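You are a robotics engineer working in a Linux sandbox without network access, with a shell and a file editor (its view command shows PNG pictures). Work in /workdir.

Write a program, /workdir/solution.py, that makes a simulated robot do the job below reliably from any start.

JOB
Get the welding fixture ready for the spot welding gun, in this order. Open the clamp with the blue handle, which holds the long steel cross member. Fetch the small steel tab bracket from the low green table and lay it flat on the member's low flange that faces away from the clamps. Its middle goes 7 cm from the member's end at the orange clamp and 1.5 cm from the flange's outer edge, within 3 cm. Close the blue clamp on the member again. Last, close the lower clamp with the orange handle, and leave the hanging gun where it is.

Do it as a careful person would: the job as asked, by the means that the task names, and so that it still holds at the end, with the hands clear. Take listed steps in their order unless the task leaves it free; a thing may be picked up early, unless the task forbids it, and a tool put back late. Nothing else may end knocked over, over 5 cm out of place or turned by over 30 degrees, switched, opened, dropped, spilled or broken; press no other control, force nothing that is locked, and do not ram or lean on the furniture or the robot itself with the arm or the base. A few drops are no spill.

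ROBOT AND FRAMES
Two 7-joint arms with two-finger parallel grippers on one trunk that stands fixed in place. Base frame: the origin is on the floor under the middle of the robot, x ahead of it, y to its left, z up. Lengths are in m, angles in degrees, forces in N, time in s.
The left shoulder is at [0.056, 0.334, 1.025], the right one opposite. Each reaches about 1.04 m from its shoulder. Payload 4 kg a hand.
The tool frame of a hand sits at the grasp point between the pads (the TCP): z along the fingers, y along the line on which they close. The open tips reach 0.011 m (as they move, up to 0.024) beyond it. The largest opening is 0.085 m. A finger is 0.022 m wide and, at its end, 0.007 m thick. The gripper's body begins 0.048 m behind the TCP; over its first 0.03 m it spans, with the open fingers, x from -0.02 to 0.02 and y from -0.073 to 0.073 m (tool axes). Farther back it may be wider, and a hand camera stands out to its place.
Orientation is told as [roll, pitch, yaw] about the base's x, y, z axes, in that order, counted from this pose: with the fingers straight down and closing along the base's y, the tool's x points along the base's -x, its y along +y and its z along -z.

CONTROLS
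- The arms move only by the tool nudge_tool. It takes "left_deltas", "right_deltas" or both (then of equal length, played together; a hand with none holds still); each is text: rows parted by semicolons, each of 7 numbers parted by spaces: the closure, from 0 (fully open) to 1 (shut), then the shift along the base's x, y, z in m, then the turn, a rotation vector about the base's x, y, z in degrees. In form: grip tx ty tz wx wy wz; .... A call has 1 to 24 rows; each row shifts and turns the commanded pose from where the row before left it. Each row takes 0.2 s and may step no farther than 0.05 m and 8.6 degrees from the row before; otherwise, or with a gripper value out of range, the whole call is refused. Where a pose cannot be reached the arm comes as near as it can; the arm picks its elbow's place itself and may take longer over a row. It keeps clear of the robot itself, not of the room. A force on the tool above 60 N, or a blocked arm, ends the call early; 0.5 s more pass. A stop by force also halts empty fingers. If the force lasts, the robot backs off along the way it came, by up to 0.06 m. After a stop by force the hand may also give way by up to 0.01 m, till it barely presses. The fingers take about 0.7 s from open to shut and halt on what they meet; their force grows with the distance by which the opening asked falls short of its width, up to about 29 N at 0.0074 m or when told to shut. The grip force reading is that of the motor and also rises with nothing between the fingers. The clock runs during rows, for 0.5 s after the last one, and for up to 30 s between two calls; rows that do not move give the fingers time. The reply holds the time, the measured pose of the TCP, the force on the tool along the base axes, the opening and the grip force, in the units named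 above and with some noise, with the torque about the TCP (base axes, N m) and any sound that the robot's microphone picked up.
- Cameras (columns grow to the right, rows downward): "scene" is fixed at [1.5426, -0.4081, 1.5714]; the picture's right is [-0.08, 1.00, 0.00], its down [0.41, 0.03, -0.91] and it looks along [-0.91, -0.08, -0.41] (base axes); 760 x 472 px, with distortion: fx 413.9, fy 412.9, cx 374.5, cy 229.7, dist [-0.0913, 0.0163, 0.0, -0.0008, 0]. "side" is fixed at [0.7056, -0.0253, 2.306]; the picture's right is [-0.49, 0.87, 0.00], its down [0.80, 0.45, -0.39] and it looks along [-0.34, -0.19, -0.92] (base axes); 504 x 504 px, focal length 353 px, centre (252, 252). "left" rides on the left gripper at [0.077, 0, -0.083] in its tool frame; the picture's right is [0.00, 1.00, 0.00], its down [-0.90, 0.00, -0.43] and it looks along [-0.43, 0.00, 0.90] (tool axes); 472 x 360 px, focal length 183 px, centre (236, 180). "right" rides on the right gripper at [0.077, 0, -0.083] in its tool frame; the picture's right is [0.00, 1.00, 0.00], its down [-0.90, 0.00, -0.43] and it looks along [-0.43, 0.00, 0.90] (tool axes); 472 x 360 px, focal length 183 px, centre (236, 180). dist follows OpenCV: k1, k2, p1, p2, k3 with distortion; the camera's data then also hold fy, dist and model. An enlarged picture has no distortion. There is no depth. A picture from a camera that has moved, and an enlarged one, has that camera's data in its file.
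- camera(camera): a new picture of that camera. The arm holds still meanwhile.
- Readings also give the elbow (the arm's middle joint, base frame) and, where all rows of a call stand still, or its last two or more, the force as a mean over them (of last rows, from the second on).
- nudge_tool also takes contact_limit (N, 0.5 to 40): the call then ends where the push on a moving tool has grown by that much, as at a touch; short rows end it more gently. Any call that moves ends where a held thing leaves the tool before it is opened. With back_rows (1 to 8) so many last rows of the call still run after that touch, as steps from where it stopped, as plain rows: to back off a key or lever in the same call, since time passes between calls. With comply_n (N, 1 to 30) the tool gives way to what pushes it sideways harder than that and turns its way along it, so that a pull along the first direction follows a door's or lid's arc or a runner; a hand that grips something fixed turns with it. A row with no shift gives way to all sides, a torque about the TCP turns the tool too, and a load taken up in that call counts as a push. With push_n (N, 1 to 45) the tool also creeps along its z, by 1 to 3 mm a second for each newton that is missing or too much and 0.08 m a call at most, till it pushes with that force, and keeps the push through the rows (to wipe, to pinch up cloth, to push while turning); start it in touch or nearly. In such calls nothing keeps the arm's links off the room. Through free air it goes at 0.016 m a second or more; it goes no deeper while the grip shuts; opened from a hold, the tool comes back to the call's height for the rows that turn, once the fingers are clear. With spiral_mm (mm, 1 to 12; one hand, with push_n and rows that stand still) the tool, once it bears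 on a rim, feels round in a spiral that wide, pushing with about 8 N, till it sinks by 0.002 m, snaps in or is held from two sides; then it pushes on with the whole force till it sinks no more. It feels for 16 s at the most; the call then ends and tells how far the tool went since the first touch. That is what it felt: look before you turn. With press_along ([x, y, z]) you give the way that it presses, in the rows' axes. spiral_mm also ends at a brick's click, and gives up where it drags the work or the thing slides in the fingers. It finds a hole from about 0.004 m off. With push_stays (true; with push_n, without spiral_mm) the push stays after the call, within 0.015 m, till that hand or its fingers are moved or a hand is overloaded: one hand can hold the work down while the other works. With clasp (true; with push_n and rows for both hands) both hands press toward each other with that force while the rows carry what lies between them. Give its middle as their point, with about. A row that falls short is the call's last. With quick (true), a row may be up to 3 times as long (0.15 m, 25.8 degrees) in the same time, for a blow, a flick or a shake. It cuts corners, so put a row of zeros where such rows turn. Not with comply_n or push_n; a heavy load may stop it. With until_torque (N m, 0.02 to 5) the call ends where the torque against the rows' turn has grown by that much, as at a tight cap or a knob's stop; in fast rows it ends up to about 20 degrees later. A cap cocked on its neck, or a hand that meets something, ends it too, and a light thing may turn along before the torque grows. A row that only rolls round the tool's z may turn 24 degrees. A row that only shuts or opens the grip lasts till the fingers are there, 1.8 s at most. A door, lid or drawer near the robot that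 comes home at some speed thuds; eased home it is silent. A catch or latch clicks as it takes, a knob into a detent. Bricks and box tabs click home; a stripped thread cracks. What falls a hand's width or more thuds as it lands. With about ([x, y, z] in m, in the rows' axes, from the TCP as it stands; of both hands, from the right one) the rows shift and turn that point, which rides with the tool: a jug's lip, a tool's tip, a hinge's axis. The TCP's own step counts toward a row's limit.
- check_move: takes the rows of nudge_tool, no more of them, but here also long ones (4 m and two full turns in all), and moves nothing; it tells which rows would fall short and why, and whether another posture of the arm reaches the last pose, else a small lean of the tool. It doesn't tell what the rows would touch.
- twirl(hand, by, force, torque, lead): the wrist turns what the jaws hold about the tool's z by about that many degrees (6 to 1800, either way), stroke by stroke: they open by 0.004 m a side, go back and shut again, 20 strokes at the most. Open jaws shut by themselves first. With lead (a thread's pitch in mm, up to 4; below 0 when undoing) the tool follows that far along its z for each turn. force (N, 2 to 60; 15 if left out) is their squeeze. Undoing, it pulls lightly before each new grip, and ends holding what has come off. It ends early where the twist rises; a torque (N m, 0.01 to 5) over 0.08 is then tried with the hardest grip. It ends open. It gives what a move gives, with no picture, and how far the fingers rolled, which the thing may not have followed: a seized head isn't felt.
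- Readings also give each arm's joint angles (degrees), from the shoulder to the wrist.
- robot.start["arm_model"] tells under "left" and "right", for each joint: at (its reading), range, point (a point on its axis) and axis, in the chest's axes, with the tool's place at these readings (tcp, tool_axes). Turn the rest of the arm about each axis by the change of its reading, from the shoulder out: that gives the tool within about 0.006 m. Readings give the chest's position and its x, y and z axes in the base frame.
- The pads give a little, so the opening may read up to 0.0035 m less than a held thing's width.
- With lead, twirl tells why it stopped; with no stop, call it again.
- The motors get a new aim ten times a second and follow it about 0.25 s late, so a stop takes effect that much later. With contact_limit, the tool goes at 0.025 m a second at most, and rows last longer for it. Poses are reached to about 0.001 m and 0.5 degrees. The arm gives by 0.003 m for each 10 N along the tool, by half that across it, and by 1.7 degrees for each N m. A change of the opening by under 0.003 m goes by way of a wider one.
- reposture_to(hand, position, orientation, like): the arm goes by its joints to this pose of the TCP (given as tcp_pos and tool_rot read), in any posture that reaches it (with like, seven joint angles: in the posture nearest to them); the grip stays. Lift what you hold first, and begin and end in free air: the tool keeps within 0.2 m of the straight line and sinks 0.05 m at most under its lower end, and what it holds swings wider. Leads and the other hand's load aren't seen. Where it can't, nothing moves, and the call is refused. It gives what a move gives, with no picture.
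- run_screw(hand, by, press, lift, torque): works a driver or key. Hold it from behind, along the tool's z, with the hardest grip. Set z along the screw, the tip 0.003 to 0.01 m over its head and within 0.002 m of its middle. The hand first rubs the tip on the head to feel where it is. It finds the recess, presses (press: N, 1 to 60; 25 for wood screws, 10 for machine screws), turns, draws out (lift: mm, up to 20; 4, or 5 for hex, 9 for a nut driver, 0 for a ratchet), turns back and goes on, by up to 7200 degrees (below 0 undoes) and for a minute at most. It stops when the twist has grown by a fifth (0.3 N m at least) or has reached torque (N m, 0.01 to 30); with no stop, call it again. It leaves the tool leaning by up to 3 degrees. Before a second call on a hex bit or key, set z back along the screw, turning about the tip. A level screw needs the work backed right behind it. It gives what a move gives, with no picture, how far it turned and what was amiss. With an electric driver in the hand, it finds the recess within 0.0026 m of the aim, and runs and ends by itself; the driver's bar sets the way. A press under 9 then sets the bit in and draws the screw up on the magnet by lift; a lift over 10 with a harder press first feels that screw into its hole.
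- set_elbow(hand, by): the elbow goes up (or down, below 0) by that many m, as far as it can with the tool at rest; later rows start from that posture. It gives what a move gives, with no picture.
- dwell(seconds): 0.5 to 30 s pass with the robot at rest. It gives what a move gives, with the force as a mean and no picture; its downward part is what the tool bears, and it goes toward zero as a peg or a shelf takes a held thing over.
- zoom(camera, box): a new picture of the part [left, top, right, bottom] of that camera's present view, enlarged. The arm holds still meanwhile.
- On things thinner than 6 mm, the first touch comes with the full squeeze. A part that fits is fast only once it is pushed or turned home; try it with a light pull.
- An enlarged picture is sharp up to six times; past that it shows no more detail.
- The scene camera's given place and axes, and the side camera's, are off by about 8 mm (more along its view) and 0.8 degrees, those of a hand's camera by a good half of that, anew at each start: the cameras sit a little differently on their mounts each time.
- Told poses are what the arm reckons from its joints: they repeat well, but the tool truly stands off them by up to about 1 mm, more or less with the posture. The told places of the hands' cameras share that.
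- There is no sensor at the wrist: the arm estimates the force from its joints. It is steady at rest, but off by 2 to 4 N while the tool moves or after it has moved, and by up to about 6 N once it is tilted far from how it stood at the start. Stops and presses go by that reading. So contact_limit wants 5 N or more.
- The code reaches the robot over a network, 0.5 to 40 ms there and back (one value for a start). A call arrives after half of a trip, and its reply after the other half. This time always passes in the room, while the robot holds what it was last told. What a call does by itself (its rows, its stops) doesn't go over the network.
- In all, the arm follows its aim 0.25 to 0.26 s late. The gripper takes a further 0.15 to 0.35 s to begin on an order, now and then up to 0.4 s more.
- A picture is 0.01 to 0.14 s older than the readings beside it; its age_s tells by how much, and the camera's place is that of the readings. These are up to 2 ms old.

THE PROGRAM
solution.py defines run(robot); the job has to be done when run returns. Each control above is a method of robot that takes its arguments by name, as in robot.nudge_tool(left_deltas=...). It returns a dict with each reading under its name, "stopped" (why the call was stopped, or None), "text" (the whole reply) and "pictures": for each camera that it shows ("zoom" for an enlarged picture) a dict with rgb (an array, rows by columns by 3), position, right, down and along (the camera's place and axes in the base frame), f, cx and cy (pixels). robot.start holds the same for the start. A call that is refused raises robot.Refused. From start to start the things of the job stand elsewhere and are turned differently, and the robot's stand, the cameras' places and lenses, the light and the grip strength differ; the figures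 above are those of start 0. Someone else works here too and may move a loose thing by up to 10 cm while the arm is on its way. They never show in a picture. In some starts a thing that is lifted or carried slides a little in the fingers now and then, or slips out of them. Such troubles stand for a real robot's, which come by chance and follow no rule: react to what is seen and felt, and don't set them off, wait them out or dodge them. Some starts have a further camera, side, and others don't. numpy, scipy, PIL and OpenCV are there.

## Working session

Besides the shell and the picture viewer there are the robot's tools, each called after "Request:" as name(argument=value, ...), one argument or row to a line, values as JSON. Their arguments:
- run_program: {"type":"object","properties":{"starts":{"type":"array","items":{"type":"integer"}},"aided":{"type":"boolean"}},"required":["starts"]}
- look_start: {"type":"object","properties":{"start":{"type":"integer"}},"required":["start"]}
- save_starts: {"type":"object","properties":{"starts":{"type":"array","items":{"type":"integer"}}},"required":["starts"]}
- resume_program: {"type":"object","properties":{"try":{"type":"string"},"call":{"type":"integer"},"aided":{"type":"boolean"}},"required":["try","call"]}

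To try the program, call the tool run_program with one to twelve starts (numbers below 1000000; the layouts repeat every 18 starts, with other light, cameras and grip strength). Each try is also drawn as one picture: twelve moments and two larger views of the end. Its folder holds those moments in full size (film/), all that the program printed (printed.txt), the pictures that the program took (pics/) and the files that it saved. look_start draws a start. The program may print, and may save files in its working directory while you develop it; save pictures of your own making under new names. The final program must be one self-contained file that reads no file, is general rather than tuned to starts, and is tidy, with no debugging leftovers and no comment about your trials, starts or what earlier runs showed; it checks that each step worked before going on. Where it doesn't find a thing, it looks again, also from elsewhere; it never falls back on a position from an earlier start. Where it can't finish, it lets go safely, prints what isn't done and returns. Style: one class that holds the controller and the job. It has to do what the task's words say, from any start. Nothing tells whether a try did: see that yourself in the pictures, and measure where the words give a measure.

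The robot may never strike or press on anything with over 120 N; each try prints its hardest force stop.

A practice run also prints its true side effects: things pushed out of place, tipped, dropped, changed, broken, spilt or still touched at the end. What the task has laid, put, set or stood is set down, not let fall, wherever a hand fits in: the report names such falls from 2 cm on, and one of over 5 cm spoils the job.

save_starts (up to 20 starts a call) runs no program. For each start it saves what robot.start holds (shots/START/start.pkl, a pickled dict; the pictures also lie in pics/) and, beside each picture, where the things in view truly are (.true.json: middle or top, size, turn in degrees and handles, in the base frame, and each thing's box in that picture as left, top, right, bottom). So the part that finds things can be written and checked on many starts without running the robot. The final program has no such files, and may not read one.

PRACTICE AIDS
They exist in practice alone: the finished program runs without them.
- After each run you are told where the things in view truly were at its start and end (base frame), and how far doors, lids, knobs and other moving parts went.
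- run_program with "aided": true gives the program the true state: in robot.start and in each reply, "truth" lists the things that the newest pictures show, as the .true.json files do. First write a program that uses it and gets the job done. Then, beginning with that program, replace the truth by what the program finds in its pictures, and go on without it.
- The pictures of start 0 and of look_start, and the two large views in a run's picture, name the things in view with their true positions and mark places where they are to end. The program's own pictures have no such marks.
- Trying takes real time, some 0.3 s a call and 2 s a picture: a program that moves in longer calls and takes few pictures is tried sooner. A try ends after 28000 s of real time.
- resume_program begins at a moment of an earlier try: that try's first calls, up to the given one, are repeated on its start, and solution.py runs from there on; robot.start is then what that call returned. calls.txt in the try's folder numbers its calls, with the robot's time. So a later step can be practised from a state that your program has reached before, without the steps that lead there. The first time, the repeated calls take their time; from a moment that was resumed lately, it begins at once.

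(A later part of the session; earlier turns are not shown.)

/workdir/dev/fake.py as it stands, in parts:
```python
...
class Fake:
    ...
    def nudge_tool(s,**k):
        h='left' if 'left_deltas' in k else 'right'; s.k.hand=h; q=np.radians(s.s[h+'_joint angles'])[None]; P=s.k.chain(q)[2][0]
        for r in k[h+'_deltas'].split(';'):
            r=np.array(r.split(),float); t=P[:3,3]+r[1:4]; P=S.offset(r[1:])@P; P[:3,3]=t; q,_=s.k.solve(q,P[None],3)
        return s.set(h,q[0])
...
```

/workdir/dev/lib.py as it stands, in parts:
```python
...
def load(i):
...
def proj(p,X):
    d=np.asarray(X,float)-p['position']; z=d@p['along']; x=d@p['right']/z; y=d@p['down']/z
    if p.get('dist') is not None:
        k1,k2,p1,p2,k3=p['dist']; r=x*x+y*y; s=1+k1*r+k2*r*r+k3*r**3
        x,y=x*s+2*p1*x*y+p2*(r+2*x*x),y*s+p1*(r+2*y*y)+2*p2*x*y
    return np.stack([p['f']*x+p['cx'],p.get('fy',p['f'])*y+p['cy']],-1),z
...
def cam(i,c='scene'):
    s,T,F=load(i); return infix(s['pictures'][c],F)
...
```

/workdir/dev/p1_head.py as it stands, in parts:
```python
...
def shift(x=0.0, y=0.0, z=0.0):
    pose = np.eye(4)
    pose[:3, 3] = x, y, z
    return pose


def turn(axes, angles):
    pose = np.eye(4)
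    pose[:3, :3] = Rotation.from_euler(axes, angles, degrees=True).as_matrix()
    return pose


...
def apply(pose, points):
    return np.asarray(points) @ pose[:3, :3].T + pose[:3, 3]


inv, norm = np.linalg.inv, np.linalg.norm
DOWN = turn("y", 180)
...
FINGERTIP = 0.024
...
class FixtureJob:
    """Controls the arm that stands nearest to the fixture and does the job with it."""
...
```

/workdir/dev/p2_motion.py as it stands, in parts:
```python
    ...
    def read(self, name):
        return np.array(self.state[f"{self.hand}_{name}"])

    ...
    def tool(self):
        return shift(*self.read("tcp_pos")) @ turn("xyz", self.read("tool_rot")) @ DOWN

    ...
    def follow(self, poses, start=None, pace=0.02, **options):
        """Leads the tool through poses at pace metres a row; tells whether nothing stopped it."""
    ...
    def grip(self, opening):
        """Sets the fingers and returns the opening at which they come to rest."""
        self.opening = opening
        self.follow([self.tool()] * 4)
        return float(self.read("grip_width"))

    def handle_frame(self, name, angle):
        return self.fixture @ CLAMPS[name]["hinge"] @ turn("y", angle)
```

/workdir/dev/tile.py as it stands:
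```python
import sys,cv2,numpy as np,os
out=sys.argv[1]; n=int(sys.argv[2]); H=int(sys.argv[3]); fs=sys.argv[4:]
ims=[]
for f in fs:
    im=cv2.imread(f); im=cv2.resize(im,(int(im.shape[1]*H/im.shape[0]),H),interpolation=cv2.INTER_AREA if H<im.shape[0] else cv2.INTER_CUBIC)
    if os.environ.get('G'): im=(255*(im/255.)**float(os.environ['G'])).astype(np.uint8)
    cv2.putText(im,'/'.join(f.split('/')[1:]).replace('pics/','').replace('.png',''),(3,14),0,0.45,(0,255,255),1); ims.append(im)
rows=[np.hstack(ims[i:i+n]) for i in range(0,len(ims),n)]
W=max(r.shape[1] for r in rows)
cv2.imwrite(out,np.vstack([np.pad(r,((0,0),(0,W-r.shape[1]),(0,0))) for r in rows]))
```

Request:
run_program(
  starts=[10],
  aided=true,
)

```text
start 10: the program ran to its end; ended at 132 s after 94 calls; force stops 0; side effects: none; picture: runs/004_start10/film.png
truly, at the start (base frame, m): blue clamp handle middle [0.451, -0.65, 1.278], turned to -0.0 degrees (shut 0.0, open 88.0); steel tab bracket middle [0.662, -0.451, 0.591], turned 90.0 degrees; weld spot on the fixture's member top [0.638, -0.522, 1.068], turned 90.0 degrees; orange clamp handle middle [0.463, -0.307, 0.88], turned to 88.0 degrees (shut 0.0, open 88.0); rack roller middle [0.625, 0.584, 0.43], turned to 0.0 degrees (shut 0.0, open 360.0); rack roller middle [0.625, 0.485, 0.421], turned to 0.0 degrees (shut 0.0, open 360.0); rack roller middle [0.625, 0.684, 0.439], turned to 0.0 degrees (shut 0.0, open 360.0); blue clamp arm middle [0.539, -0.65, 1.185], turned to -0.2 degrees (shut -3.0, open 91.0); rack roller middle [0.625, 0.385, 0.412], turned to 0.0 degrees (shut 0.0, open 360.0); steel cross member middle [0.58, -0.61, 1.084], turned 90.0 degrees; orange clamp arm middle [0.463, -0.388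, 0.936], turned to 88.0 degrees (shut -3.0, open 91.0); rack roller middle [0.625, 0.285, 0.404], turned to 0.0 degrees (shut 0.0, open 360.0)
truly, at the end (base frame, m): blue clamp handle middle [0.441, -0.65, 1.278], turned to 6.7 degrees (shut 0.0, open 88.0); steel tab bracket middle [0.638, -0.521, 1.078], turned 90.0 degrees; weld spot on the fixture's member top [0.638, -0.522, 1.068], turned 90.0 degrees; orange clamp handle middle [0.463, -0.382, 0.954], turned to 3.2 degrees (shut 0.0, open 88.0); orange clamp arm middle [0.463, -0.445, 0.875], turned to -0.6 degrees (shut -3.0, open 91.0); steel cross member middle [0.58, -0.61, 1.084], turned 90.0 degrees; rack roller middle [0.625, 0.584, 0.43], turned to 0.0 degrees (shut 0.0, open 360.0); blue clamp arm middle [0.539, -0.65, 1.186], turned to -0.0 degrees (shut -3.0, open 91.0); rack roller middle [0.625, 0.485, 0.421], turned to 0.0 degrees (shut 0.0, open 360.0); rack roller middle [0.625, 0.684, 0.439], turned to 0.0 degrees (shut 0.0, open 360.0); rack roller middle [0.625, 0.285, 0.404], turned to 0.0 degrees (shut 0.0, open 360.0)
truly, parts that move: blue clamp handle turns from 0 (shut) to 88 (open) degrees: -0 at the start, -0 to 85.4 on the way, 6.7 at the end; orange clamp handle turns from 0 (shut) to 88 (open) degrees: 88 at the start, 3.2 to 88 on the way, 3.2 at the end; rack roller turns from 0 (shut) to 360 (open) degrees: 0 at the start, 0 to 0 on the way, 0 at the end; rack roller turns from 0 (shut) to 360 (open) degrees: 0 at the start, 0 to 0 on the way, 0 at the end; rack roller turns from 0 (shut) to 360 (open) degrees: 0 at the start, 0 to 0 on the way, 0 at the end; blue clamp arm turns from -3 (shut) to 91 (open) degrees: -0.2 at the start, -0.2 to 83.8 on the way, -0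 at the end; rack roller turns from 0 (shut) to 360 (open) degrees: 0 at the start, 0 to 0 on the way, 0 at the end; orange clamp arm turns from -3 (shut) to 91 (open) degrees: 88 at the start, -0.6 to 88 on the way, -0.6 at the end
165] F [ -2.9   0.2 -15.3] w 0.0267 30.2 gap [0.131] None []
   angle 22.6 4.3
 nudge 95.8 [-3.840e-02 -1.000e-04  1.323e+00] F [ -2.   -0.7 -16.1] w 0.0267 29.9 gap [0.135] None []
   angle 15.1 1.5
 nudge 96.9 [-2.020e-02 -1.000e-04  1.327e+00] F [ -4.9   1.3 -17.2] w 0.0267 30.1 gap [0.134] None []
   angle 7.6 0.1
 nudge 98.0 [-0.0109  0.      1.3293] F [-27.    7.9 -12.2] w 0.0267 28.9 gap [0.138] None []
   angle 5.3 -0.1
 nudge 101.2 [-1.3800e-02 -2.0000e-04  1.3293e+00] F [-0.4  1.6 -1.4] w 0.0603 0.0 gap [0.138] None []
 nudge 102.5 [-5.3200e-02 -5.0000e-04  1.3825e+00] F [-3.7  1.8 -1.8] w 0.0603 0.1 gap [0.199] None []
 nudge 103.9 [-5.3200e-02 -5.0000e-04  1.3823e+00] F [-2.   1.5 -0.8] w 0.0603 0.0 gap [0.198] None []
plan 48 gap 0.045 slack 0.35 [64. 37. 53. 95. -2. 69. 76.]
orange (0, 45, -60, 180)
route 2
 rep 106.1 [ 1.  0.  1. -0. -0.  1. -0.] None
 rep 108.1 [-1. -1. -2.  0.  1. -0. -1.] None
 rep 110.1 [-1. -1. -1.  0.  1. -0. -1.] None
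 nudge 113.6 [0.0135 0.3855 0.8804] F [-2.2 -0.2 -0.9] w 0.0603 0.1 gap [0.046] None []
 nudge 115.5 [0.0131 0.3855 0.8802] F [-2.7  0.8  0.5] w 0.0249 29.9 gap [0.045] None []
 nudge 116.6 [0.0132 0.3838 0.8962] F [-1.9  1.1 -5.5] w 0.0249 29.8 gap [0.053] None []
   angle 80.7 76.0
 nudge 117.7 [0.013 0.38  0.912] F [-3.4  2.5 -5. ] w 0.0249 29.3 gap [0.061] None []
   angle 73.4 63.6
 nudge 118.8 [0.0131 0.3738 0.9285] F [-2.6  3.1 -3.9] w 0.0249 29.4 gap [0.072] None []
   angle 65.4 50.5
 nudge 119.9 [0.0131 0.3661 0.943 ] F [-3.3  5.1 -3.1] w 0.0249 29.7 gap [0.074] None []
   angle 57.9 39.0
 nudge 121.0 [0.0132 0.3565 0.9562] F [-3.6  6.1 -1.9] w 0.0249 30.1 gap [0.078] None []
   angle 50.5 28.7
 nudge 122.2 [0.0132 0.3446 0.9685] F [-3.2  5.5 -1.1] w 0.0249 29.5 gap [0.082] None []
   angle 42.7 19.5
 nudge 123.4 [0.0132 0.3312 0.9794] F [-4.4  5.5  1.9] w 0.0249 29.7 gap [0.086] None []
   angle 34.8 11.9
 nudge 124.6 [0.0132 0.3167 0.9878] F [-4.6  7.4  4. ] w 0.0249 29.7 gap [0.09] None []
   angle 27.1 6.3
 nudge 125.7 [0.0131 0.3008 0.9947] F [-5.   6.9  5.2] w 0.0249 29.9 gap [0.096] None []
   angle 19.1 2.4
 nudge 126.8 [0.0131 0.2839 0.9991] F [-3.5  6.4  9. ] w 0.0249 30.1 gap [0.085] None []
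   angle 11.1 0.2
 nudge 127.9 [0.0131 0.2665 1.0008] F [-3.8  5.9  9.9] w 0.0249 30.0 gap [0.071] None []
   angle 3.2 -0.6
 nudge 130.6 [0.0131 0.2664 1.0008] F [-1.9 -0.4  0.6] w 0.06 0.0 gap [0.072] None []
 nudge 131.9 [0.0142 0.3184 1.0493] F [-2.8  0.3  1.1] w 0.06 0.0 gap [0.076] None []
```

```bash
cd /workdir; d=$(ls -d runs/* | tail -1); echo $d; cat $d/printed.txt | sed 's/  */ /g; s/None \[\]//' | cut -c1-230 | head -85
```

```text
runs/004_start10
plan 520 gap 0.045 slack 0.35 [ -7. -8. -21. 71. 24. 95. -103.]
route 2
 rep 2.9 [-0. 0. -0. -0. -0. 0. 0.] None
 rep 4.6 [ 1. 0. 1. -0. 0. 0. -0.] None
 nudge 6.6 [-0.0499 0.2927 1.3281] F [-2.4 1.5 -1.2] w 0.0603 0.0 gap [0.127] 
plan 560 gap 0.045 slack 0.35 [ 39. -33. 66. 75. -3. 67. -142.]
blue (0, 60, 0, 180)
route 2
 rep 11.4 [-2. 2. 1. -0. -4. 0. 3.] None
 rep 12.7 [-1. 1. 1. 0. -3. 0. 2.] None
 nudge 16.2 [-2.0000e-04 -1.0000e-04 1.3299e+00] F [-3.1 1.3 -2.4] w 0.0603 0.1 gap [0.1] 
 nudge 18.1 [-3.00e-04 -1.00e-04 1.33e+00] F [-3.5 1.4 -1.3] w 0.0267 29.9 gap [0.101] 
 nudge 19.3 [-1.8000e-02 -2.0000e-04 1.3291e+00] F [1.7 0.9 0.5] w 0.0267 29.3 gap [0.107] 
 angle 7.1 0.0
 nudge 20.4 [-3.7200e-02 -2.0000e-04 1.3252e+00] F [1.3 1.8 1.3] w 0.0267 29.5 gap [0.114] 
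 angle 14.9 1.4
 nudge 21.5 [-0.0554 0. 1.319 ] F [1.4 1.2 1.3] w 0.0267 29.9 gap [0.122] 
 angle 22.6 4.3
 nudge 22.6 [-7.3400e-02 -4.0000e-04 1.3098e+00] F [0.4 1.1 2.6] w 0.0267 29.6 gap [0.127] 
 angle 30.6 8.9
 nudge 23.7 [-8.9500e-02 -2.0000e-04 1.2985e+00] F [0.9 0.7 2.7] w 0.0267 29.3 gap [0.125] 
 angle 38.5 15.5
 nudge 24.8 [-1.0370e-01 -3.0000e-04 1.2853e+00] F [0.5 2. 2.1] w 0.0267 30.0 gap [0.123] 
 angle 46.1 23.6
 nudge 25.9 [-1.1590e-01 -3.0000e-04 1.2705e+00] F [-1. 2.9 3.6] w 0.0267 29.8 gap [0.122] 
 angle 53.8 33.4
 nudge 27.0 [-1.2630e-01 -3.0000e-04 1.2533e+00] F [-1.4 2.5 3.9] w 0.0267 29.5 gap [0.123] 
 angle 61.8 45.0
 nudge 28.1 [-1.341e-01 -2.000e-04 1.236e+00] F [-1.3 3.4 3.4] w 0.0267 29.1 gap [0.124] 
 angle 69.5 57.2
 nudge 29.2 [-1.3950e-01 -1.0000e-04 1.2165e+00] F [-3.3 3.5 3. ] w 0.0267 29.8 gap [0.126] 
 angle 77.5 70.6
 nudge 30.3 [-1.4200e-01 -3.0000e-04 1.1971e+00] F [-6.2 6.1 3. ] w 0.0267 29.9 gap [0.116] 
 angle 85.4 83.7
 nudge 32.6 [-1.421e-01 -4.000e-04 1.197e+00] F [-2.9 2.9 -1. ] w 0.0603 0.2 gap [0.116] 
 nudge 34.0 [-2.1610e-01 -1.0000e-04 1.1964e+00] F [-3.5 0.6 -1. ] w 0.0603 0.0 gap [0.165] 
plan 531 gap 0.045 slack 0.35 [ 38. 61. 37. 89. 5. 26. -122.]
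route 3
 rep 36.7 [-1. 0. 1. -0. -2. -0. 1.] None
 rep 40.7 [ 1. 0. 1. 0. -0. -0. 0.] None
 rep 42.8 [ 0. 0. 1. -0. -2. 0. 2.] None
 nudge 44.7 [0.2218 0.3281 0.7484] F [-1.7 0.8 -0.5] w 0.0243 0.0 gap [0.053] 
{'name': 'steel tab bracket', 'centre': [0.662, -0.451, 0.591], 'size': [0.07, 0.032, 0.022], 'yaw': 90.0, 'tilt': 0, 'foot_top_z': [0.58, 0.602]}
plan 189 gap 0.039 slack 0.35 [ 28. 67. 31. 93. -3. 15. -10.]
(-15, 25, 0)
route 2
 rep 50.9 [-1. -0. -1. -0. 1. -0. -0.] None
 rep 52.2 [-0. 0. 0. -0. -0. 0. 0.] None
 nudge 55.1 [0.206 0.2478 0.6115] F [-3.4 1.9 4.3] w 0.0243 0.3 gap [0.046] 
[([0.662, -0.451, 0.591], 90.0, 0, array([ 0.662, -0.441, 0.606]))]
 nudge 57.0 [0.2063 0.2469 0.6093] F [-1.9 0.1 -1. ] w 0.0024 25.0 gap [0.045] 
[([0.662, -0.443, 0.604], 90.0, 25, array([ 0.663, -0.442, 0.604]))]
 nudge 58.1 [0.2057 0.2454 0.6694] F [-2.4 -0.1 -2. ] w 0.0024 24.2 gap [0.055] 
[([0.661, -0.444, 0.664], 90.0, 25, array([ 0.662, -0.444, 0.665]))]
plan 989 gap 0.026 slack 0.35 [ -8. 30. 22. 50. -17. 88. 24.]
route 2
 rep 62.0 [-1. 0. -2. -0. 2. -0. -1.] None
 rep 64.2 [-1. 0. -1. -0. 0. 0. -0.] None
[([0.639, -0.521, 1.126], 90.0, 4, array([ 0.64 , -0.52 , 1.129]))]
 nudge 65.1 [0.1829 0.1644 1.111 ] F [-1.6 0.2 -0.9] w 0.0024 25.1 gap [0.038] 
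 nudge 68.2 [0.1851 0.1633 1.1036] F [-1.7 0.2 -1.3] w 0.0024 24.2 gap [0.031] stopped in row 13 (right hand): the force on the tool changed by as much as was asked; the commanded pose now lies on the row's line, as far along as t
[([0.64, -0.52, 1.08], 90.0, 4, array([ 0.641, -0.52 , 1.082]))]
 nudge 69.9 [0.1841 0.1628 1.1037] F [-1.5 1.1 -1.2] w 0.024 0.1 gap [0.03] 
 nudge 71.0 [0.1842 0.1638 1.1491] F [-1.2 -0.3 -1.8] w 0.024 0.1 gap [0.071] 
[([0.638, -0.521, 1.078], 90.0, 0, array([ 0.64 , -0.52 , 1.128]))]
 nudge 73.0 [0.1842 0.1641 1.1495] F [-1.1 0.7 -1.6] w 0.06 0.0 gap [0.071] 
plan 489 gap 0.045 slack 0.35 [ 19. -77. 66. 119. -3. 39. 65.]
blue (0, 45, 0, 0)
route 2
 rep 77.6 [ 0. -0. -0. 0. 0. -0. -0.] None
 rep 80.3 [ -5. 11. 10. 0. -23. 4. 24.] None
 nudge 83.8 [-1.4020e-01 5.0000e-04 1.1951e+00] F [-3.8 2.3 -1.2] w 0.06 0.1 gap [0.126] 
 nudge 85.7 [-1.403e-01 -3.000e-04 1.195e+00] F [-2.5 1.4 0.9] w 0.0267 29.9 gap [0.127] 
 nudge 86.8 [-1.3810e-01 -1.0000e-04 1.2128e+00] F [-5.5 2.1 -6.1] w 0.0267 29.5 gap [0.125] 
 angle 78.1 71.7
 nudge 88.0 [-1.3260e-01 -3.0000e-04 1.2328e+00] F [-3.4 0. -5.6] w 0.0267 29.8 gap [0.123] 
 angle 69.8 57.8
 nudge 89.1 [-1.253e-01 -2.000e-04 1.251e+00] F [-0.1 -0.2 -7.6] w 0.0267 29.7 gap [0.121] 
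 angle 61.9 45.1
 nudge 90.2 [-1.1510e-01 -2.0000e-04 1.2673e+00] F [ 0.4 -0.3 -6.6] w 0.0267 30.1 gap [0.121] 
 angle 54.1 33.8
 nudge 91.3 [-1.0370e-01 -1.0000e-04 1.2823e+00] F [-2.5 -1.1 -8.8] w 0.0267 29.8 gap [0.122] 
 angle 46.5 24.1
 nudge 92.4 [-8.9500e-02 -3.0000e-04 1.2957e+00] F [ -0.1 -1.2 -11.3] w 0.0267 30.2 gap [0.124] 
 angle 38.7 15.7
```

```bash
cd /workdir; d=runs/004_start10; ls $d/pics/*.png | xargs -n1 basename | tr '\n' ' '; sed -n 66,76p $d/calls.txt | tr '\n' ';'; G=0.8 python3 dev/tile.py dev/t.png 4 340 $(ls $d/pics/*.png | tail -n +5 | sed -n '1,3p;5,9p;11p;13,14p;16p')
```

```text
000_left.png 000_right.png 000_scene.png 000_side.png 003_right.png 004_zoom.png 010_right.png 014_right.png 030_right.png 036_right.png 037_zoom.png 042_right.png 043_zoom.png 045_right.png 048_right.png 050_right.png 054_right.png 056_zoom.png 059_right.png 062_right.png 067_right.png 071_right.png 088_right.png 094_right.png 098_right.png 114_right.png 66 94.6 s nudge_tool;67 95.8 s nudge_tool;68 96.9 s nudge_tool;69 98.0 s nudge_tool;70 101.2 s nudge_tool;71 102.5 s nudge_tool;72 102.5 s camera;73 103.9 s nudge_tool;74 106.1 s reposture_to;75 108.1 s reposture_to;76 110.1 s reposture_to;
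```

View /workdir/dev/t.png

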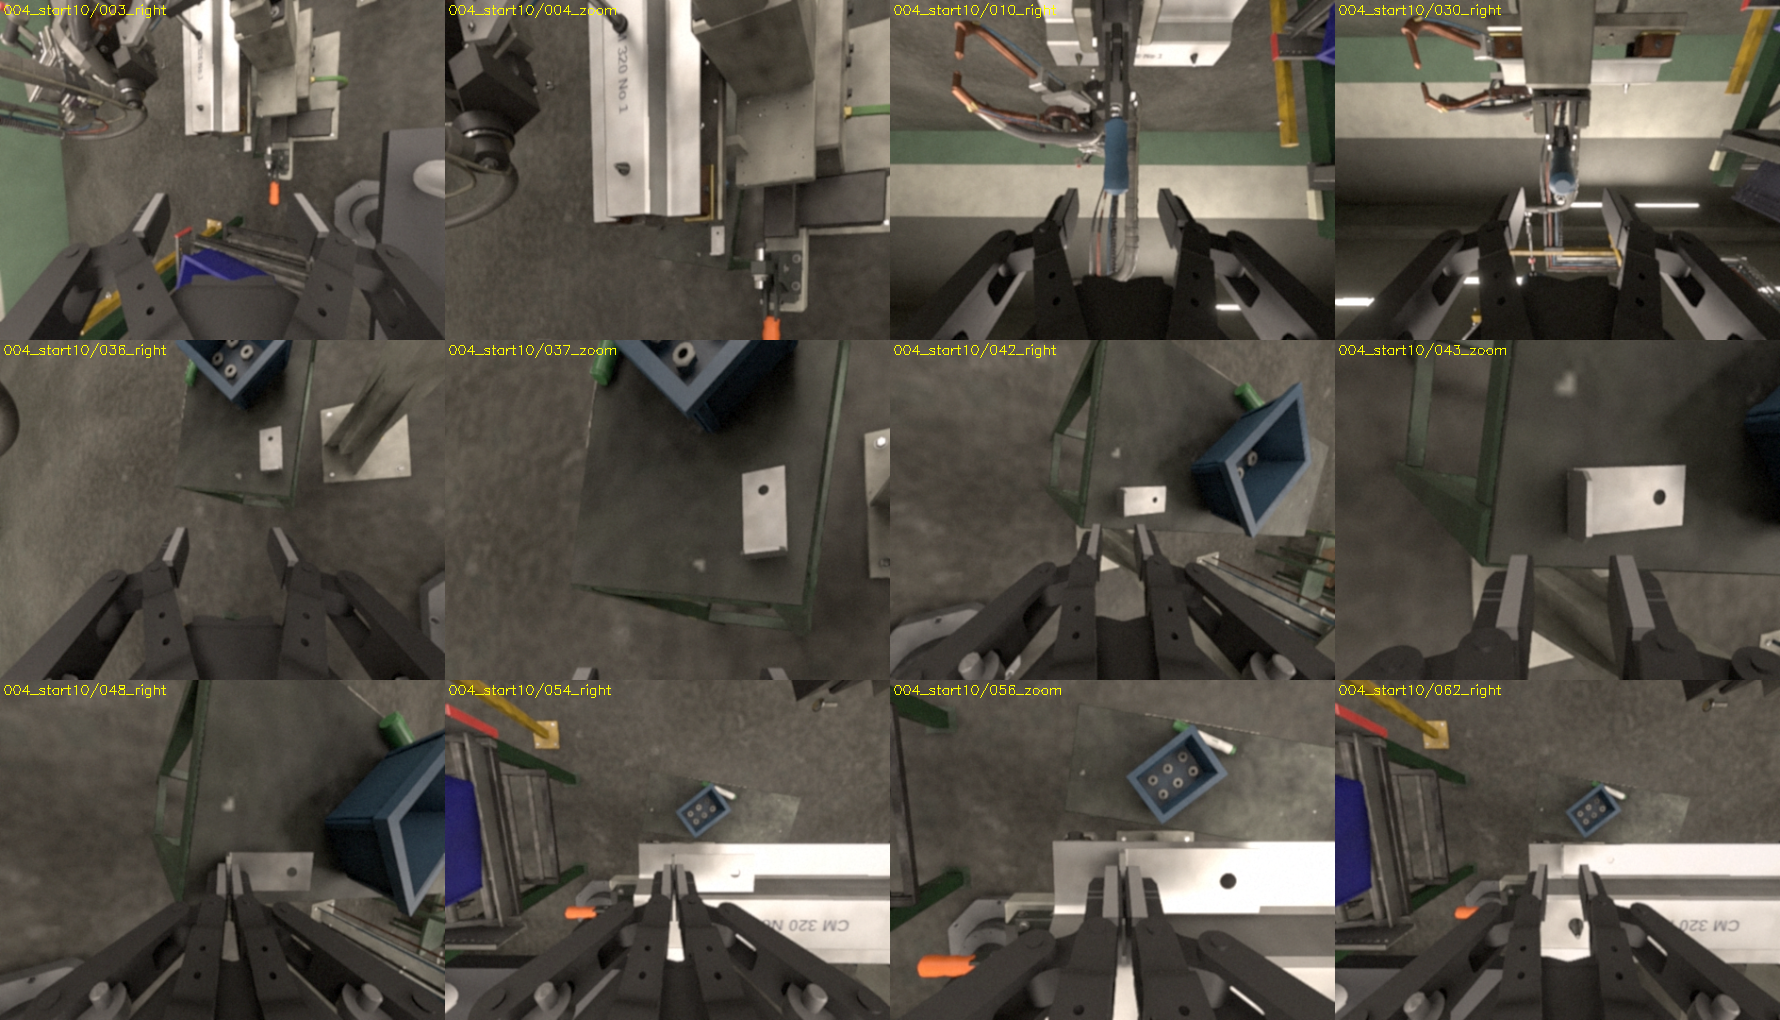

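```bash
cd /workdir/dev; cat > p9_exp.py <<'E'
    def note(self,*a): self.last=a
    def go(self):
        self.hand='right';self.fixture=shift(.45,-.65);self.opening=0
        r=self.robot
        def st(tag):
            o=self.state;T={t['name']:t for t in o.get('truth',[])}
            print(tag,T.get('blue clamp handle',{}).get('now'),apply(inv(self.fixture),self.read('tcp_pos')).round(4).tolist(),self.read('tool_rot'),o.get('right_mean force'),o['right_grip_width'],(o['stopped'] or '')[:50],[l[:60] for l in o["text"].split("\n") if not l.startswith(("left", "right", "chest", "t:"))])
        for k in range(9):
            self.state=r.nudge_tool(right_deltas='1 0.003 0 0 0 0 0;1 0 0 0 0 0 0;1 0 0 0 0 0 0;1 0 0 0 0 0 0');st(k)
            if self.state['stopped']:break
        self.state=r.nudge_tool(right_deltas='1 -0.02 0 0 0 0 0');st('back')
        self.state=r.nudge_tool(right_deltas='0.3 0 0 0 0 0 0');st('open')
def run(robot):
    FixtureJob(robot).go()
E
cat p1_head.py p2_motion.py p9_exp.py > ../solution.py
```

```text
(no output)
```

Request:
resume_program(
  try="004_start10",
  call=69,
  aided=true,
)

```text
start 10: the program ran to its end; ended at 112 s after 11 calls; force stops 0; side effects: none; picture: runs/005_start10/film.png
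truly, at the start (base frame, m): blue clamp handle middle [0.451, -0.65, 1.278], turned to -0.0 degrees (shut 0.0, open 88.0); steel tab bracket middle [0.662, -0.451, 0.591], turned 90.0 degrees; weld spot on the fixture's member top [0.638, -0.522, 1.068], turned 90.0 degrees; orange clamp handle middle [0.463, -0.307, 0.88], turned to 88.0 degrees (shut 0.0, open 88.0); rack roller middle [0.625, 0.584, 0.43], turned to 0.0 degrees (shut 0.0, open 360.0); rack roller middle [0.625, 0.485, 0.421], turned to 0.0 degrees (shut 0.0, open 360.0); rack roller middle [0.625, 0.684, 0.439], turned to 0.0 degrees (shut 0.0, open 360.0); blue clamp arm middle [0.539, -0.65, 1.185], turned to -0.2 degrees (shut -3.0, open 91.0); rack roller middle [0.625, 0.385, 0.412], turned to 0.0 degrees (shut 0.0, open 360.0); steel cross member middle [0.58, -0.61, 1.084], turned 90.0 degrees; orange clamp arm middle [0.463, -0.388, 0.936], turned to 88.0 degrees (shut -3.0, open 91.0); rack roller middle [0.625, 0.285, 0.404], turned to 0.0 degrees (shut 0.0, open 360.0)
truly, at the end (base frame, m): blue clamp handle middle [0.44, -0.65, 1.278], turned to 7.1 degrees (shut 0.0, open 88.0); steel tab bracket middle [0.638, -0.521, 1.078], turned 90.0 degrees; weld spot on the fixture's member top [0.638, -0.522, 1.068], turned 90.0 degrees; orange clamp handle middle [0.463, -0.307, 0.88], turned to 88.0 degrees (shut 0.0, open 88.0); blue clamp arm middle [0.539, -0.65, 1.186], turned to 0.0 degrees (shut -3.0, open 91.0); steel cross member middle [0.58, -0.61, 1.084], turned 90.0 degrees; rack roller middle [0.625, 0.584, 0.43], turned to 0.0 degrees (shut 0.0, open 360.0); rack roller middle [0.625, 0.485, 0.421], turned to 0.0 degrees (shut 0.0, open 360.0); rack roller middle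 [0.625, 0.684, 0.439], turned to 0.0 degrees (shut 0.0, open 360.0); rack roller middle [0.625, 0.285, 0.404], turned to 0.0 degrees (shut 0.0, open 360.0)
truly, parts that move: blue clamp handle turns from 0 (shut) to 88 (open) degrees: -0 at the start, -0 to 85.4 on the way, 7.1 at the end; orange clamp handle turns from 0 (shut) to 88 (open) degrees: 88 at the start, 88 to 88 on the way, 88 at the end; rack roller turns from 0 (shut) to 360 (open) degrees: 0 at the start, 0 to 0 on the way, 0 at the end; rack roller turns from 0 (shut) to 360 (open) degrees: 0 at the start, 0 to 0 on the way, 0 at the end; rack roller turns from 0 (shut) to 360 (open) degrees: 0 at the start, 0 to 0 on the way, 0 at the end; blue clamp arm turns from -3 (shut) to 91 (open) degrees: -0.2 at the start, -0.2 to 83.8 on the way, 0 at the end; rack roller turns from 0 (shut) to 360 (open) degrees: 0 at the start, 0 to 0 on the way, 0 at the end; orange clamp arm turns from -3 (shut) to 91 (open) degrees: 88 at the start, 88 to 88 on the way, 88 at the end
0 5.2 [-0.0067, -0.0002, 1.3308] [ -0.4  44.9 179.6] [-26.44, 6.95, -10.71] 0.0267  []
1 5.2 [-0.0047, -0.0002, 1.3314] [ -0.4  44.8 179.5] [-26.92, 7.9, -10.03] 0.0267  []
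2 5.2 [0.0, -0.0003, 1.3325] [ -0.2  45.  179.5] [-26.8, 7.79, -9.13] 0.0273  []
3 6.4 [0.0092, -0.0006, 1.3342] [  0.4  45.7 179.7] [-13.07, 4.5, -8.08] 0.0255  []
4 6.0 [0.0103, -0.0004, 1.3344] [  0.3  45.7 179.8] [-19.19, 6.59, -7.86] 0.0255  []
5 5.8 [0.011, -0.0005, 1.3343] [  0.2  45.7 179.7] [-21.04, 7.11, -7.12] 0.0255  []
6 5.2 [0.0127, -0.0004, 1.3347] [  0.2  45.8 179.7] [-25.32, 9.01, -6.12] 0.0255  []
7 4.8 [0.0153, -0.0004, 1.3355] [1.000e-01 4.600e+01 1.796e+02] [-27.92, 8.94, -5.92] 0.0261  []
8 4.4 [0.0184, -0.0005, 1.336] [1.000e-01 4.600e+01 1.796e+02] [-28.89, 8.86, -4.05] 0.0264  []
back 7.4 [0.0097, -0.0001, 1.3353] [ 1.000e-01  4.590e+01 -1.799e+02] None 0.0261  []
open 7.1 [0.0101, 0.0, 1.3365] [ 1.000e-01  4.650e+01 -1.798e+02] [-2.17, 1.42, -3.97] 0.06  []
```

```bash
cd /workdir/dev; python3 - <<'E'
s=open('p9_exp.py').read()
a=s.index("        for k in range(9)");b=s.index("def run")
s=s[:a]+'''        self.grip(.06);self.follow([self.tool()@shift(z=-.08)]);self.grip(0)
        P=self.handle_frame('blue',0)@shift(.0135,0,.152)@turn('y',80)@DOWN@shift(z=-FINGERTIP)
        self.follow([shift(-.04)@P]);self.follow([shift(-.02)@P]);st('pre')
        for k in range(18):
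            self.state=r.nudge_tool(right_deltas='1 0.002 0 0 0 0 0;1 0 0 0 0 0 0;1 0 0 0 0 0 0');st(k)
            if self.state['stopped']:break
        self.state=r.nudge_tool(right_deltas='1 -0.03 0 0 0 0 0');st('back')
'''+s[b:]
s=s.replace("self.read('tool_rot'),","")
open('p9_exp.py','w').write(s)
E
cat p1_head.py p2_motion.py p9_exp.py > ../solution.py
```

```text
(no output)
```

Request:
resume_program(
  try="004_start10",
  call=69,
  aided=true,
)

```text
start 10: the program ran to its end; ended at 128 s after 24 calls; force stops 0; side effects: none; picture: runs/006_start10/film.png
truly, at the start (base frame, m): blue clamp handle middle [0.451, -0.65, 1.278], turned to -0.0 degrees (shut 0.0, open 88.0); steel tab bracket middle [0.662, -0.451, 0.591], turned 90.0 degrees; weld spot on the fixture's member top [0.638, -0.522, 1.068], turned 90.0 degrees; orange clamp handle middle [0.463, -0.307, 0.88], turned to 88.0 degrees (shut 0.0, open 88.0); rack roller middle [0.625, 0.584, 0.43], turned to 0.0 degrees (shut 0.0, open 360.0); rack roller middle [0.625, 0.485, 0.421], turned to 0.0 degrees (shut 0.0, open 360.0); rack roller middle [0.625, 0.684, 0.439], turned to 0.0 degrees (shut 0.0, open 360.0); blue clamp arm middle [0.539, -0.65, 1.185], turned to -0.2 degrees (shut -3.0, open 91.0); rack roller middle [0.625, 0.385, 0.412], turned to 0.0 degrees (shut 0.0, open 360.0); steel cross member middle [0.58, -0.61, 1.084], turned 90.0 degrees; orange clamp arm middle [0.463, -0.388, 0.936], turned to 88.0 degrees (shut -3.0, open 91.0); rack roller middle [0.625, 0.285, 0.404], turned to 0.0 degrees (shut 0.0, open 360.0)
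truly, at the end (base frame, m): blue clamp handle middle [0.451, -0.65, 1.278], turned to -0.0 degrees (shut 0.0, open 88.0); steel tab bracket middle [0.638, -0.521, 1.078], turned 90.0 degrees; weld spot on the fixture's member top [0.638, -0.522, 1.068], turned 90.0 degrees; orange clamp handle middle [0.463, -0.307, 0.88], turned to 88.0 degrees (shut 0.0, open 88.0); blue clamp arm middle [0.539, -0.65, 1.185], turned to -0.2 degrees (shut -3.0, open 91.0); steel cross member middle [0.58, -0.61, 1.084], turned 90.0 degrees; rack roller middle [0.625, 0.584, 0.43], turned to 0.0 degrees (shut 0.0, open 360.0); rack roller middle [0.625, 0.485, 0.421], turned to 0.0 degrees (shut 0.0, open 360.0); rack roller middle [0.625, 0.684, 0.439], turned to 0.0 degrees (shut 0.0, open 360.0); rack roller middle [0.625, 0.285, 0.404], turned to 0.0 degrees (shut 0.0, open 360.0)
truly, parts that move: blue clamp handle turns from 0 (shut) to 88 (open) degrees: -0 at the start, -0 to 6.7 on the way, -0 at the end; orange clamp handle turns from 0 (shut) to 88 (open) degrees: 88 at the start, 88 to 88 on the way, 88 at the end; rack roller turns from 0 (shut) to 360 (open) degrees: 0 at the start, 0 to 0 on the way, 0 at the end; rack roller turns from 0 (shut) to 360 (open) degrees: 0 at the start, 0 to 0 on the way, 0 at the end; rack roller turns from 0 (shut) to 360 (open) degrees: 0 at the start, 0 to 0 on the way, 0 at the end; blue clamp arm turns from -3 (shut) to 91 (open) degrees: -0.2 at the start, -0.2 to -0 on the way, -0.2 at the end; rack roller turns from 0 (shut) to 360 (open) degrees: 0 at the start, 0 to 0 on the way, 0 at the end; orange clamp arm turns from -3 (shut) to 91 (open) degrees: 88 at the start, 88 to 88 on the way, 88 at the end
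pre 6.7 [-0.0569, -0.0002, 1.346] None 0.0  []
0 6.7 [-0.0569, -0.0001, 1.3459] [-7.46, 2.68, -0.8] 0.0  []
1 6.6 [-0.0565, -0.0001, 1.346] [-11.0, 3.3, -0.93] 0.0  []
2 6.4 [-0.056, -0.0003, 1.3462] [-14.67, 5.49, -0.95] 0.0  []
3 6.2 [-0.0554, -0.0004, 1.3462] [-17.71, 6.54, -0.25] 0.0  []
4 6.0 [-0.0547, -0.0003, 1.3465] [-19.45, 8.43, -0.76] 0.0  []
5 5.8 [-0.0542, -0.0004, 1.3465] [-22.44, 8.53, -1.45] 0.0  []
6 5.5 [-0.0535, -0.0004, 1.3466] [-24.23, 9.48, -1.93] 0.0  []
7 5.2 [-0.0525, -0.0003, 1.3467] [-27.27, 10.44, -1.6] 0.0  []
8 4.9 [-0.0516, -0.0005, 1.347] [-29.64, 10.68, -1.52] 0.0  []
9 4.3 [-0.0501, -0.0004, 1.347] [-30.5, 11.36, -1.14] 0.0  []
10 3.0 [-0.0464, -0.0005, 1.3478] [-29.13, 10.13, -0.37] 0.0  []
11 -0.0 [-0.0381, -0.001, 1.3472] [-13.68, 4.47, -0.73] 0.0  []
12 -0.0 [-0.0381, -0.0011, 1.3472] [-18.69, 6.62, -2.33] 0.0  []
13 -0.0 [-0.038, -0.0011, 1.3472] [-21.98, 7.07, -2.42] 0.0  []
14 -0.0 [-0.038, -0.0012, 1.3471] [-27.54, 8.62, -1.48] 0.0  []
15 -0.0 [-0.0379, -0.0012, 1.3471] [-31.48, 9.25, -1.67] 0.0  []
16 -0.0 [-0.0379, -0.0012, 1.3471] [-35.91, 11.77, -1.6] 0.0  []
17 -0.0 [-0.0379, -0.0013, 1.3471] [-40.25, 13.94, -0.49] 0.0  []
back -0.0 [-0.0502, 0.0, 1.3463] None 0.0  []
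```

Request:
save_starts(
  starts=[18,19,20,21,22,23,24,25,26,27,28,29,30,31,32,33,34,35],
)

```text
shots/18: start.pkl, pics/000_scene.true.json, pics/000_right.true.json, pics/000_left.true.json, pics/000_side.true.json
shots/19: start.pkl, pics/000_scene.true.json, pics/000_right.true.json, pics/000_left.true.json, pics/000_side.true.json
shots/20: start.pkl, pics/000_scene.true.json, pics/000_right.true.json, pics/000_left.true.json, pics/000_side.true.json
shots/21: start.pkl, pics/000_scene.true.json, pics/000_right.true.json, pics/000_left.true.json, pics/000_side.true.json
shots/22: start.pkl, pics/000_scene.true.json, pics/000_right.true.json, pics/000_left.true.json, pics/000_side.true.json
shots/23: start.pkl, pics/000_scene.true.json, pics/000_right.true.json, pics/000_left.true.json, pics/000_side.true.json
shots/24: start.pkl, pics/000_scene.true.json, pics/000_right.true.json, pics/000_left.true.json, pics/000_side.true.json
shots/25: start.pkl, pics/000_scene.true.json, pics/000_right.true.json, pics/000_left.true.json, pics/000_side.true.json
shots/26: start.pkl, pics/000_scene.true.json, pics/000_right.true.json, pics/000_left.true.json, pics/000_side.true.json
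shots/27: start.pkl, pics/000_scene.true.json, pics/000_right.true.json, pics/000_left.true.json, pics/000_side.true.json
shots/28: start.pkl, pics/000_scene.true.json, pics/000_right.true.json, pics/000_left.true.json, pics/000_side.true.json
shots/29: start.pkl, pics/000_scene.true.json, pics/000_right.true.json, pics/000_left.true.json, pics/000_side.true.json
shots/30: start.pkl, pics/000_scene.true.json, pics/000_right.true.json, pics/000_left.true.json, pics/000_side.true.json
shots/31: start.pkl, pics/000_scene.true.json, pics/000_right.true.json, pics/000_left.true.json, pics/000_side.true.json
shots/32: start.pkl, pics/000_scene.true.json, pics/000_right.true.json, pics/000_left.true.json, pics/000_side.true.json
shots/33: start.pkl, pics/000_scene.true.json, pics/000_right.true.json, pics/000_left.true.json, pics/000_side.true.json
shots/34: start.pkl, pics/000_scene.true.json, pics/000_right.true.json, pics/000_left.true.json, pics/000_side.true.json
shots/35: start.pkl, pics/000_scene.true.json, pics/000_right.true.json, pics/000_left.true.json, pics/000_side.true.json
```

```bash
cd /workdir/dev; python3 - <<'E'
from lib import *
for i in range(18,36):
    s,T,F=load(i); s0,T0,F0=load(i-18)
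    p=cam(i); hsv=cv2.cvtColor(cv2.GaussianBlur(p['rgb'],(3,3),0),cv2.COLOR_RGB2HSV)
    c=[hsv[tuple(proj(p,X)[0].round().astype(int)[::-1])].tolist() for X in([0.013,.378,.88],[0,0,1.32])]
    print(i,len(s['pictures']),np.allclose(F,F0),T['steel tab bracket']['centre']==T0['steel tab bracket']['centre'],(p['position']-cam(i-18)['position']).round(2),p['f'],round(p['rgb'].mean()))
E
```

```text
18 4 True True [ 0.06  0.62 -0.17] 484.6 67
19 4 True True [-0.12 -0.3   0.26] 393.9 62
20 4 True True [-0.33 -0.09 -0.12] 412.4 63
21 4 True True [ 0.39  0.16 -0.18] 437.5 68
22 4 True True [ 0.11 -0.52  0.02] 524.3 59
23 4 True True [ 0.02  0.7  -0.17] 493.6 60
24 4 True True [ 0.05  0.15 -0.09] 428.6 64
25 4 True True [-1.07 -0.7  -0.08] 307.9 64
26 4 True True [0.06 0.2  0.01] 426.5 64
27 4 True True [ 0.01 -0.08  0.  ] 299.3 65
28 4 True True [0.35 0.18 0.  ] 566.1 69
29 4 True True [ 0.05  0.14 -0.07] 421.9 68
30 4 True True [ 0.01 -0.01 -0.04] 430.0 73
31 4 True True [-0.39 -0.03 -0.07] 335.3 69
32 4 True True [-0.38  0.57 -0.1 ] 462.3 62
33 4 True True [-0.22 -0.74 -0.39] 399.8 63
34 4 True True [-0.06  0.46 -0.15] 472.1 66
35 4 True True [-0.21 -0.36 -0.3 ] 319.3 70
```

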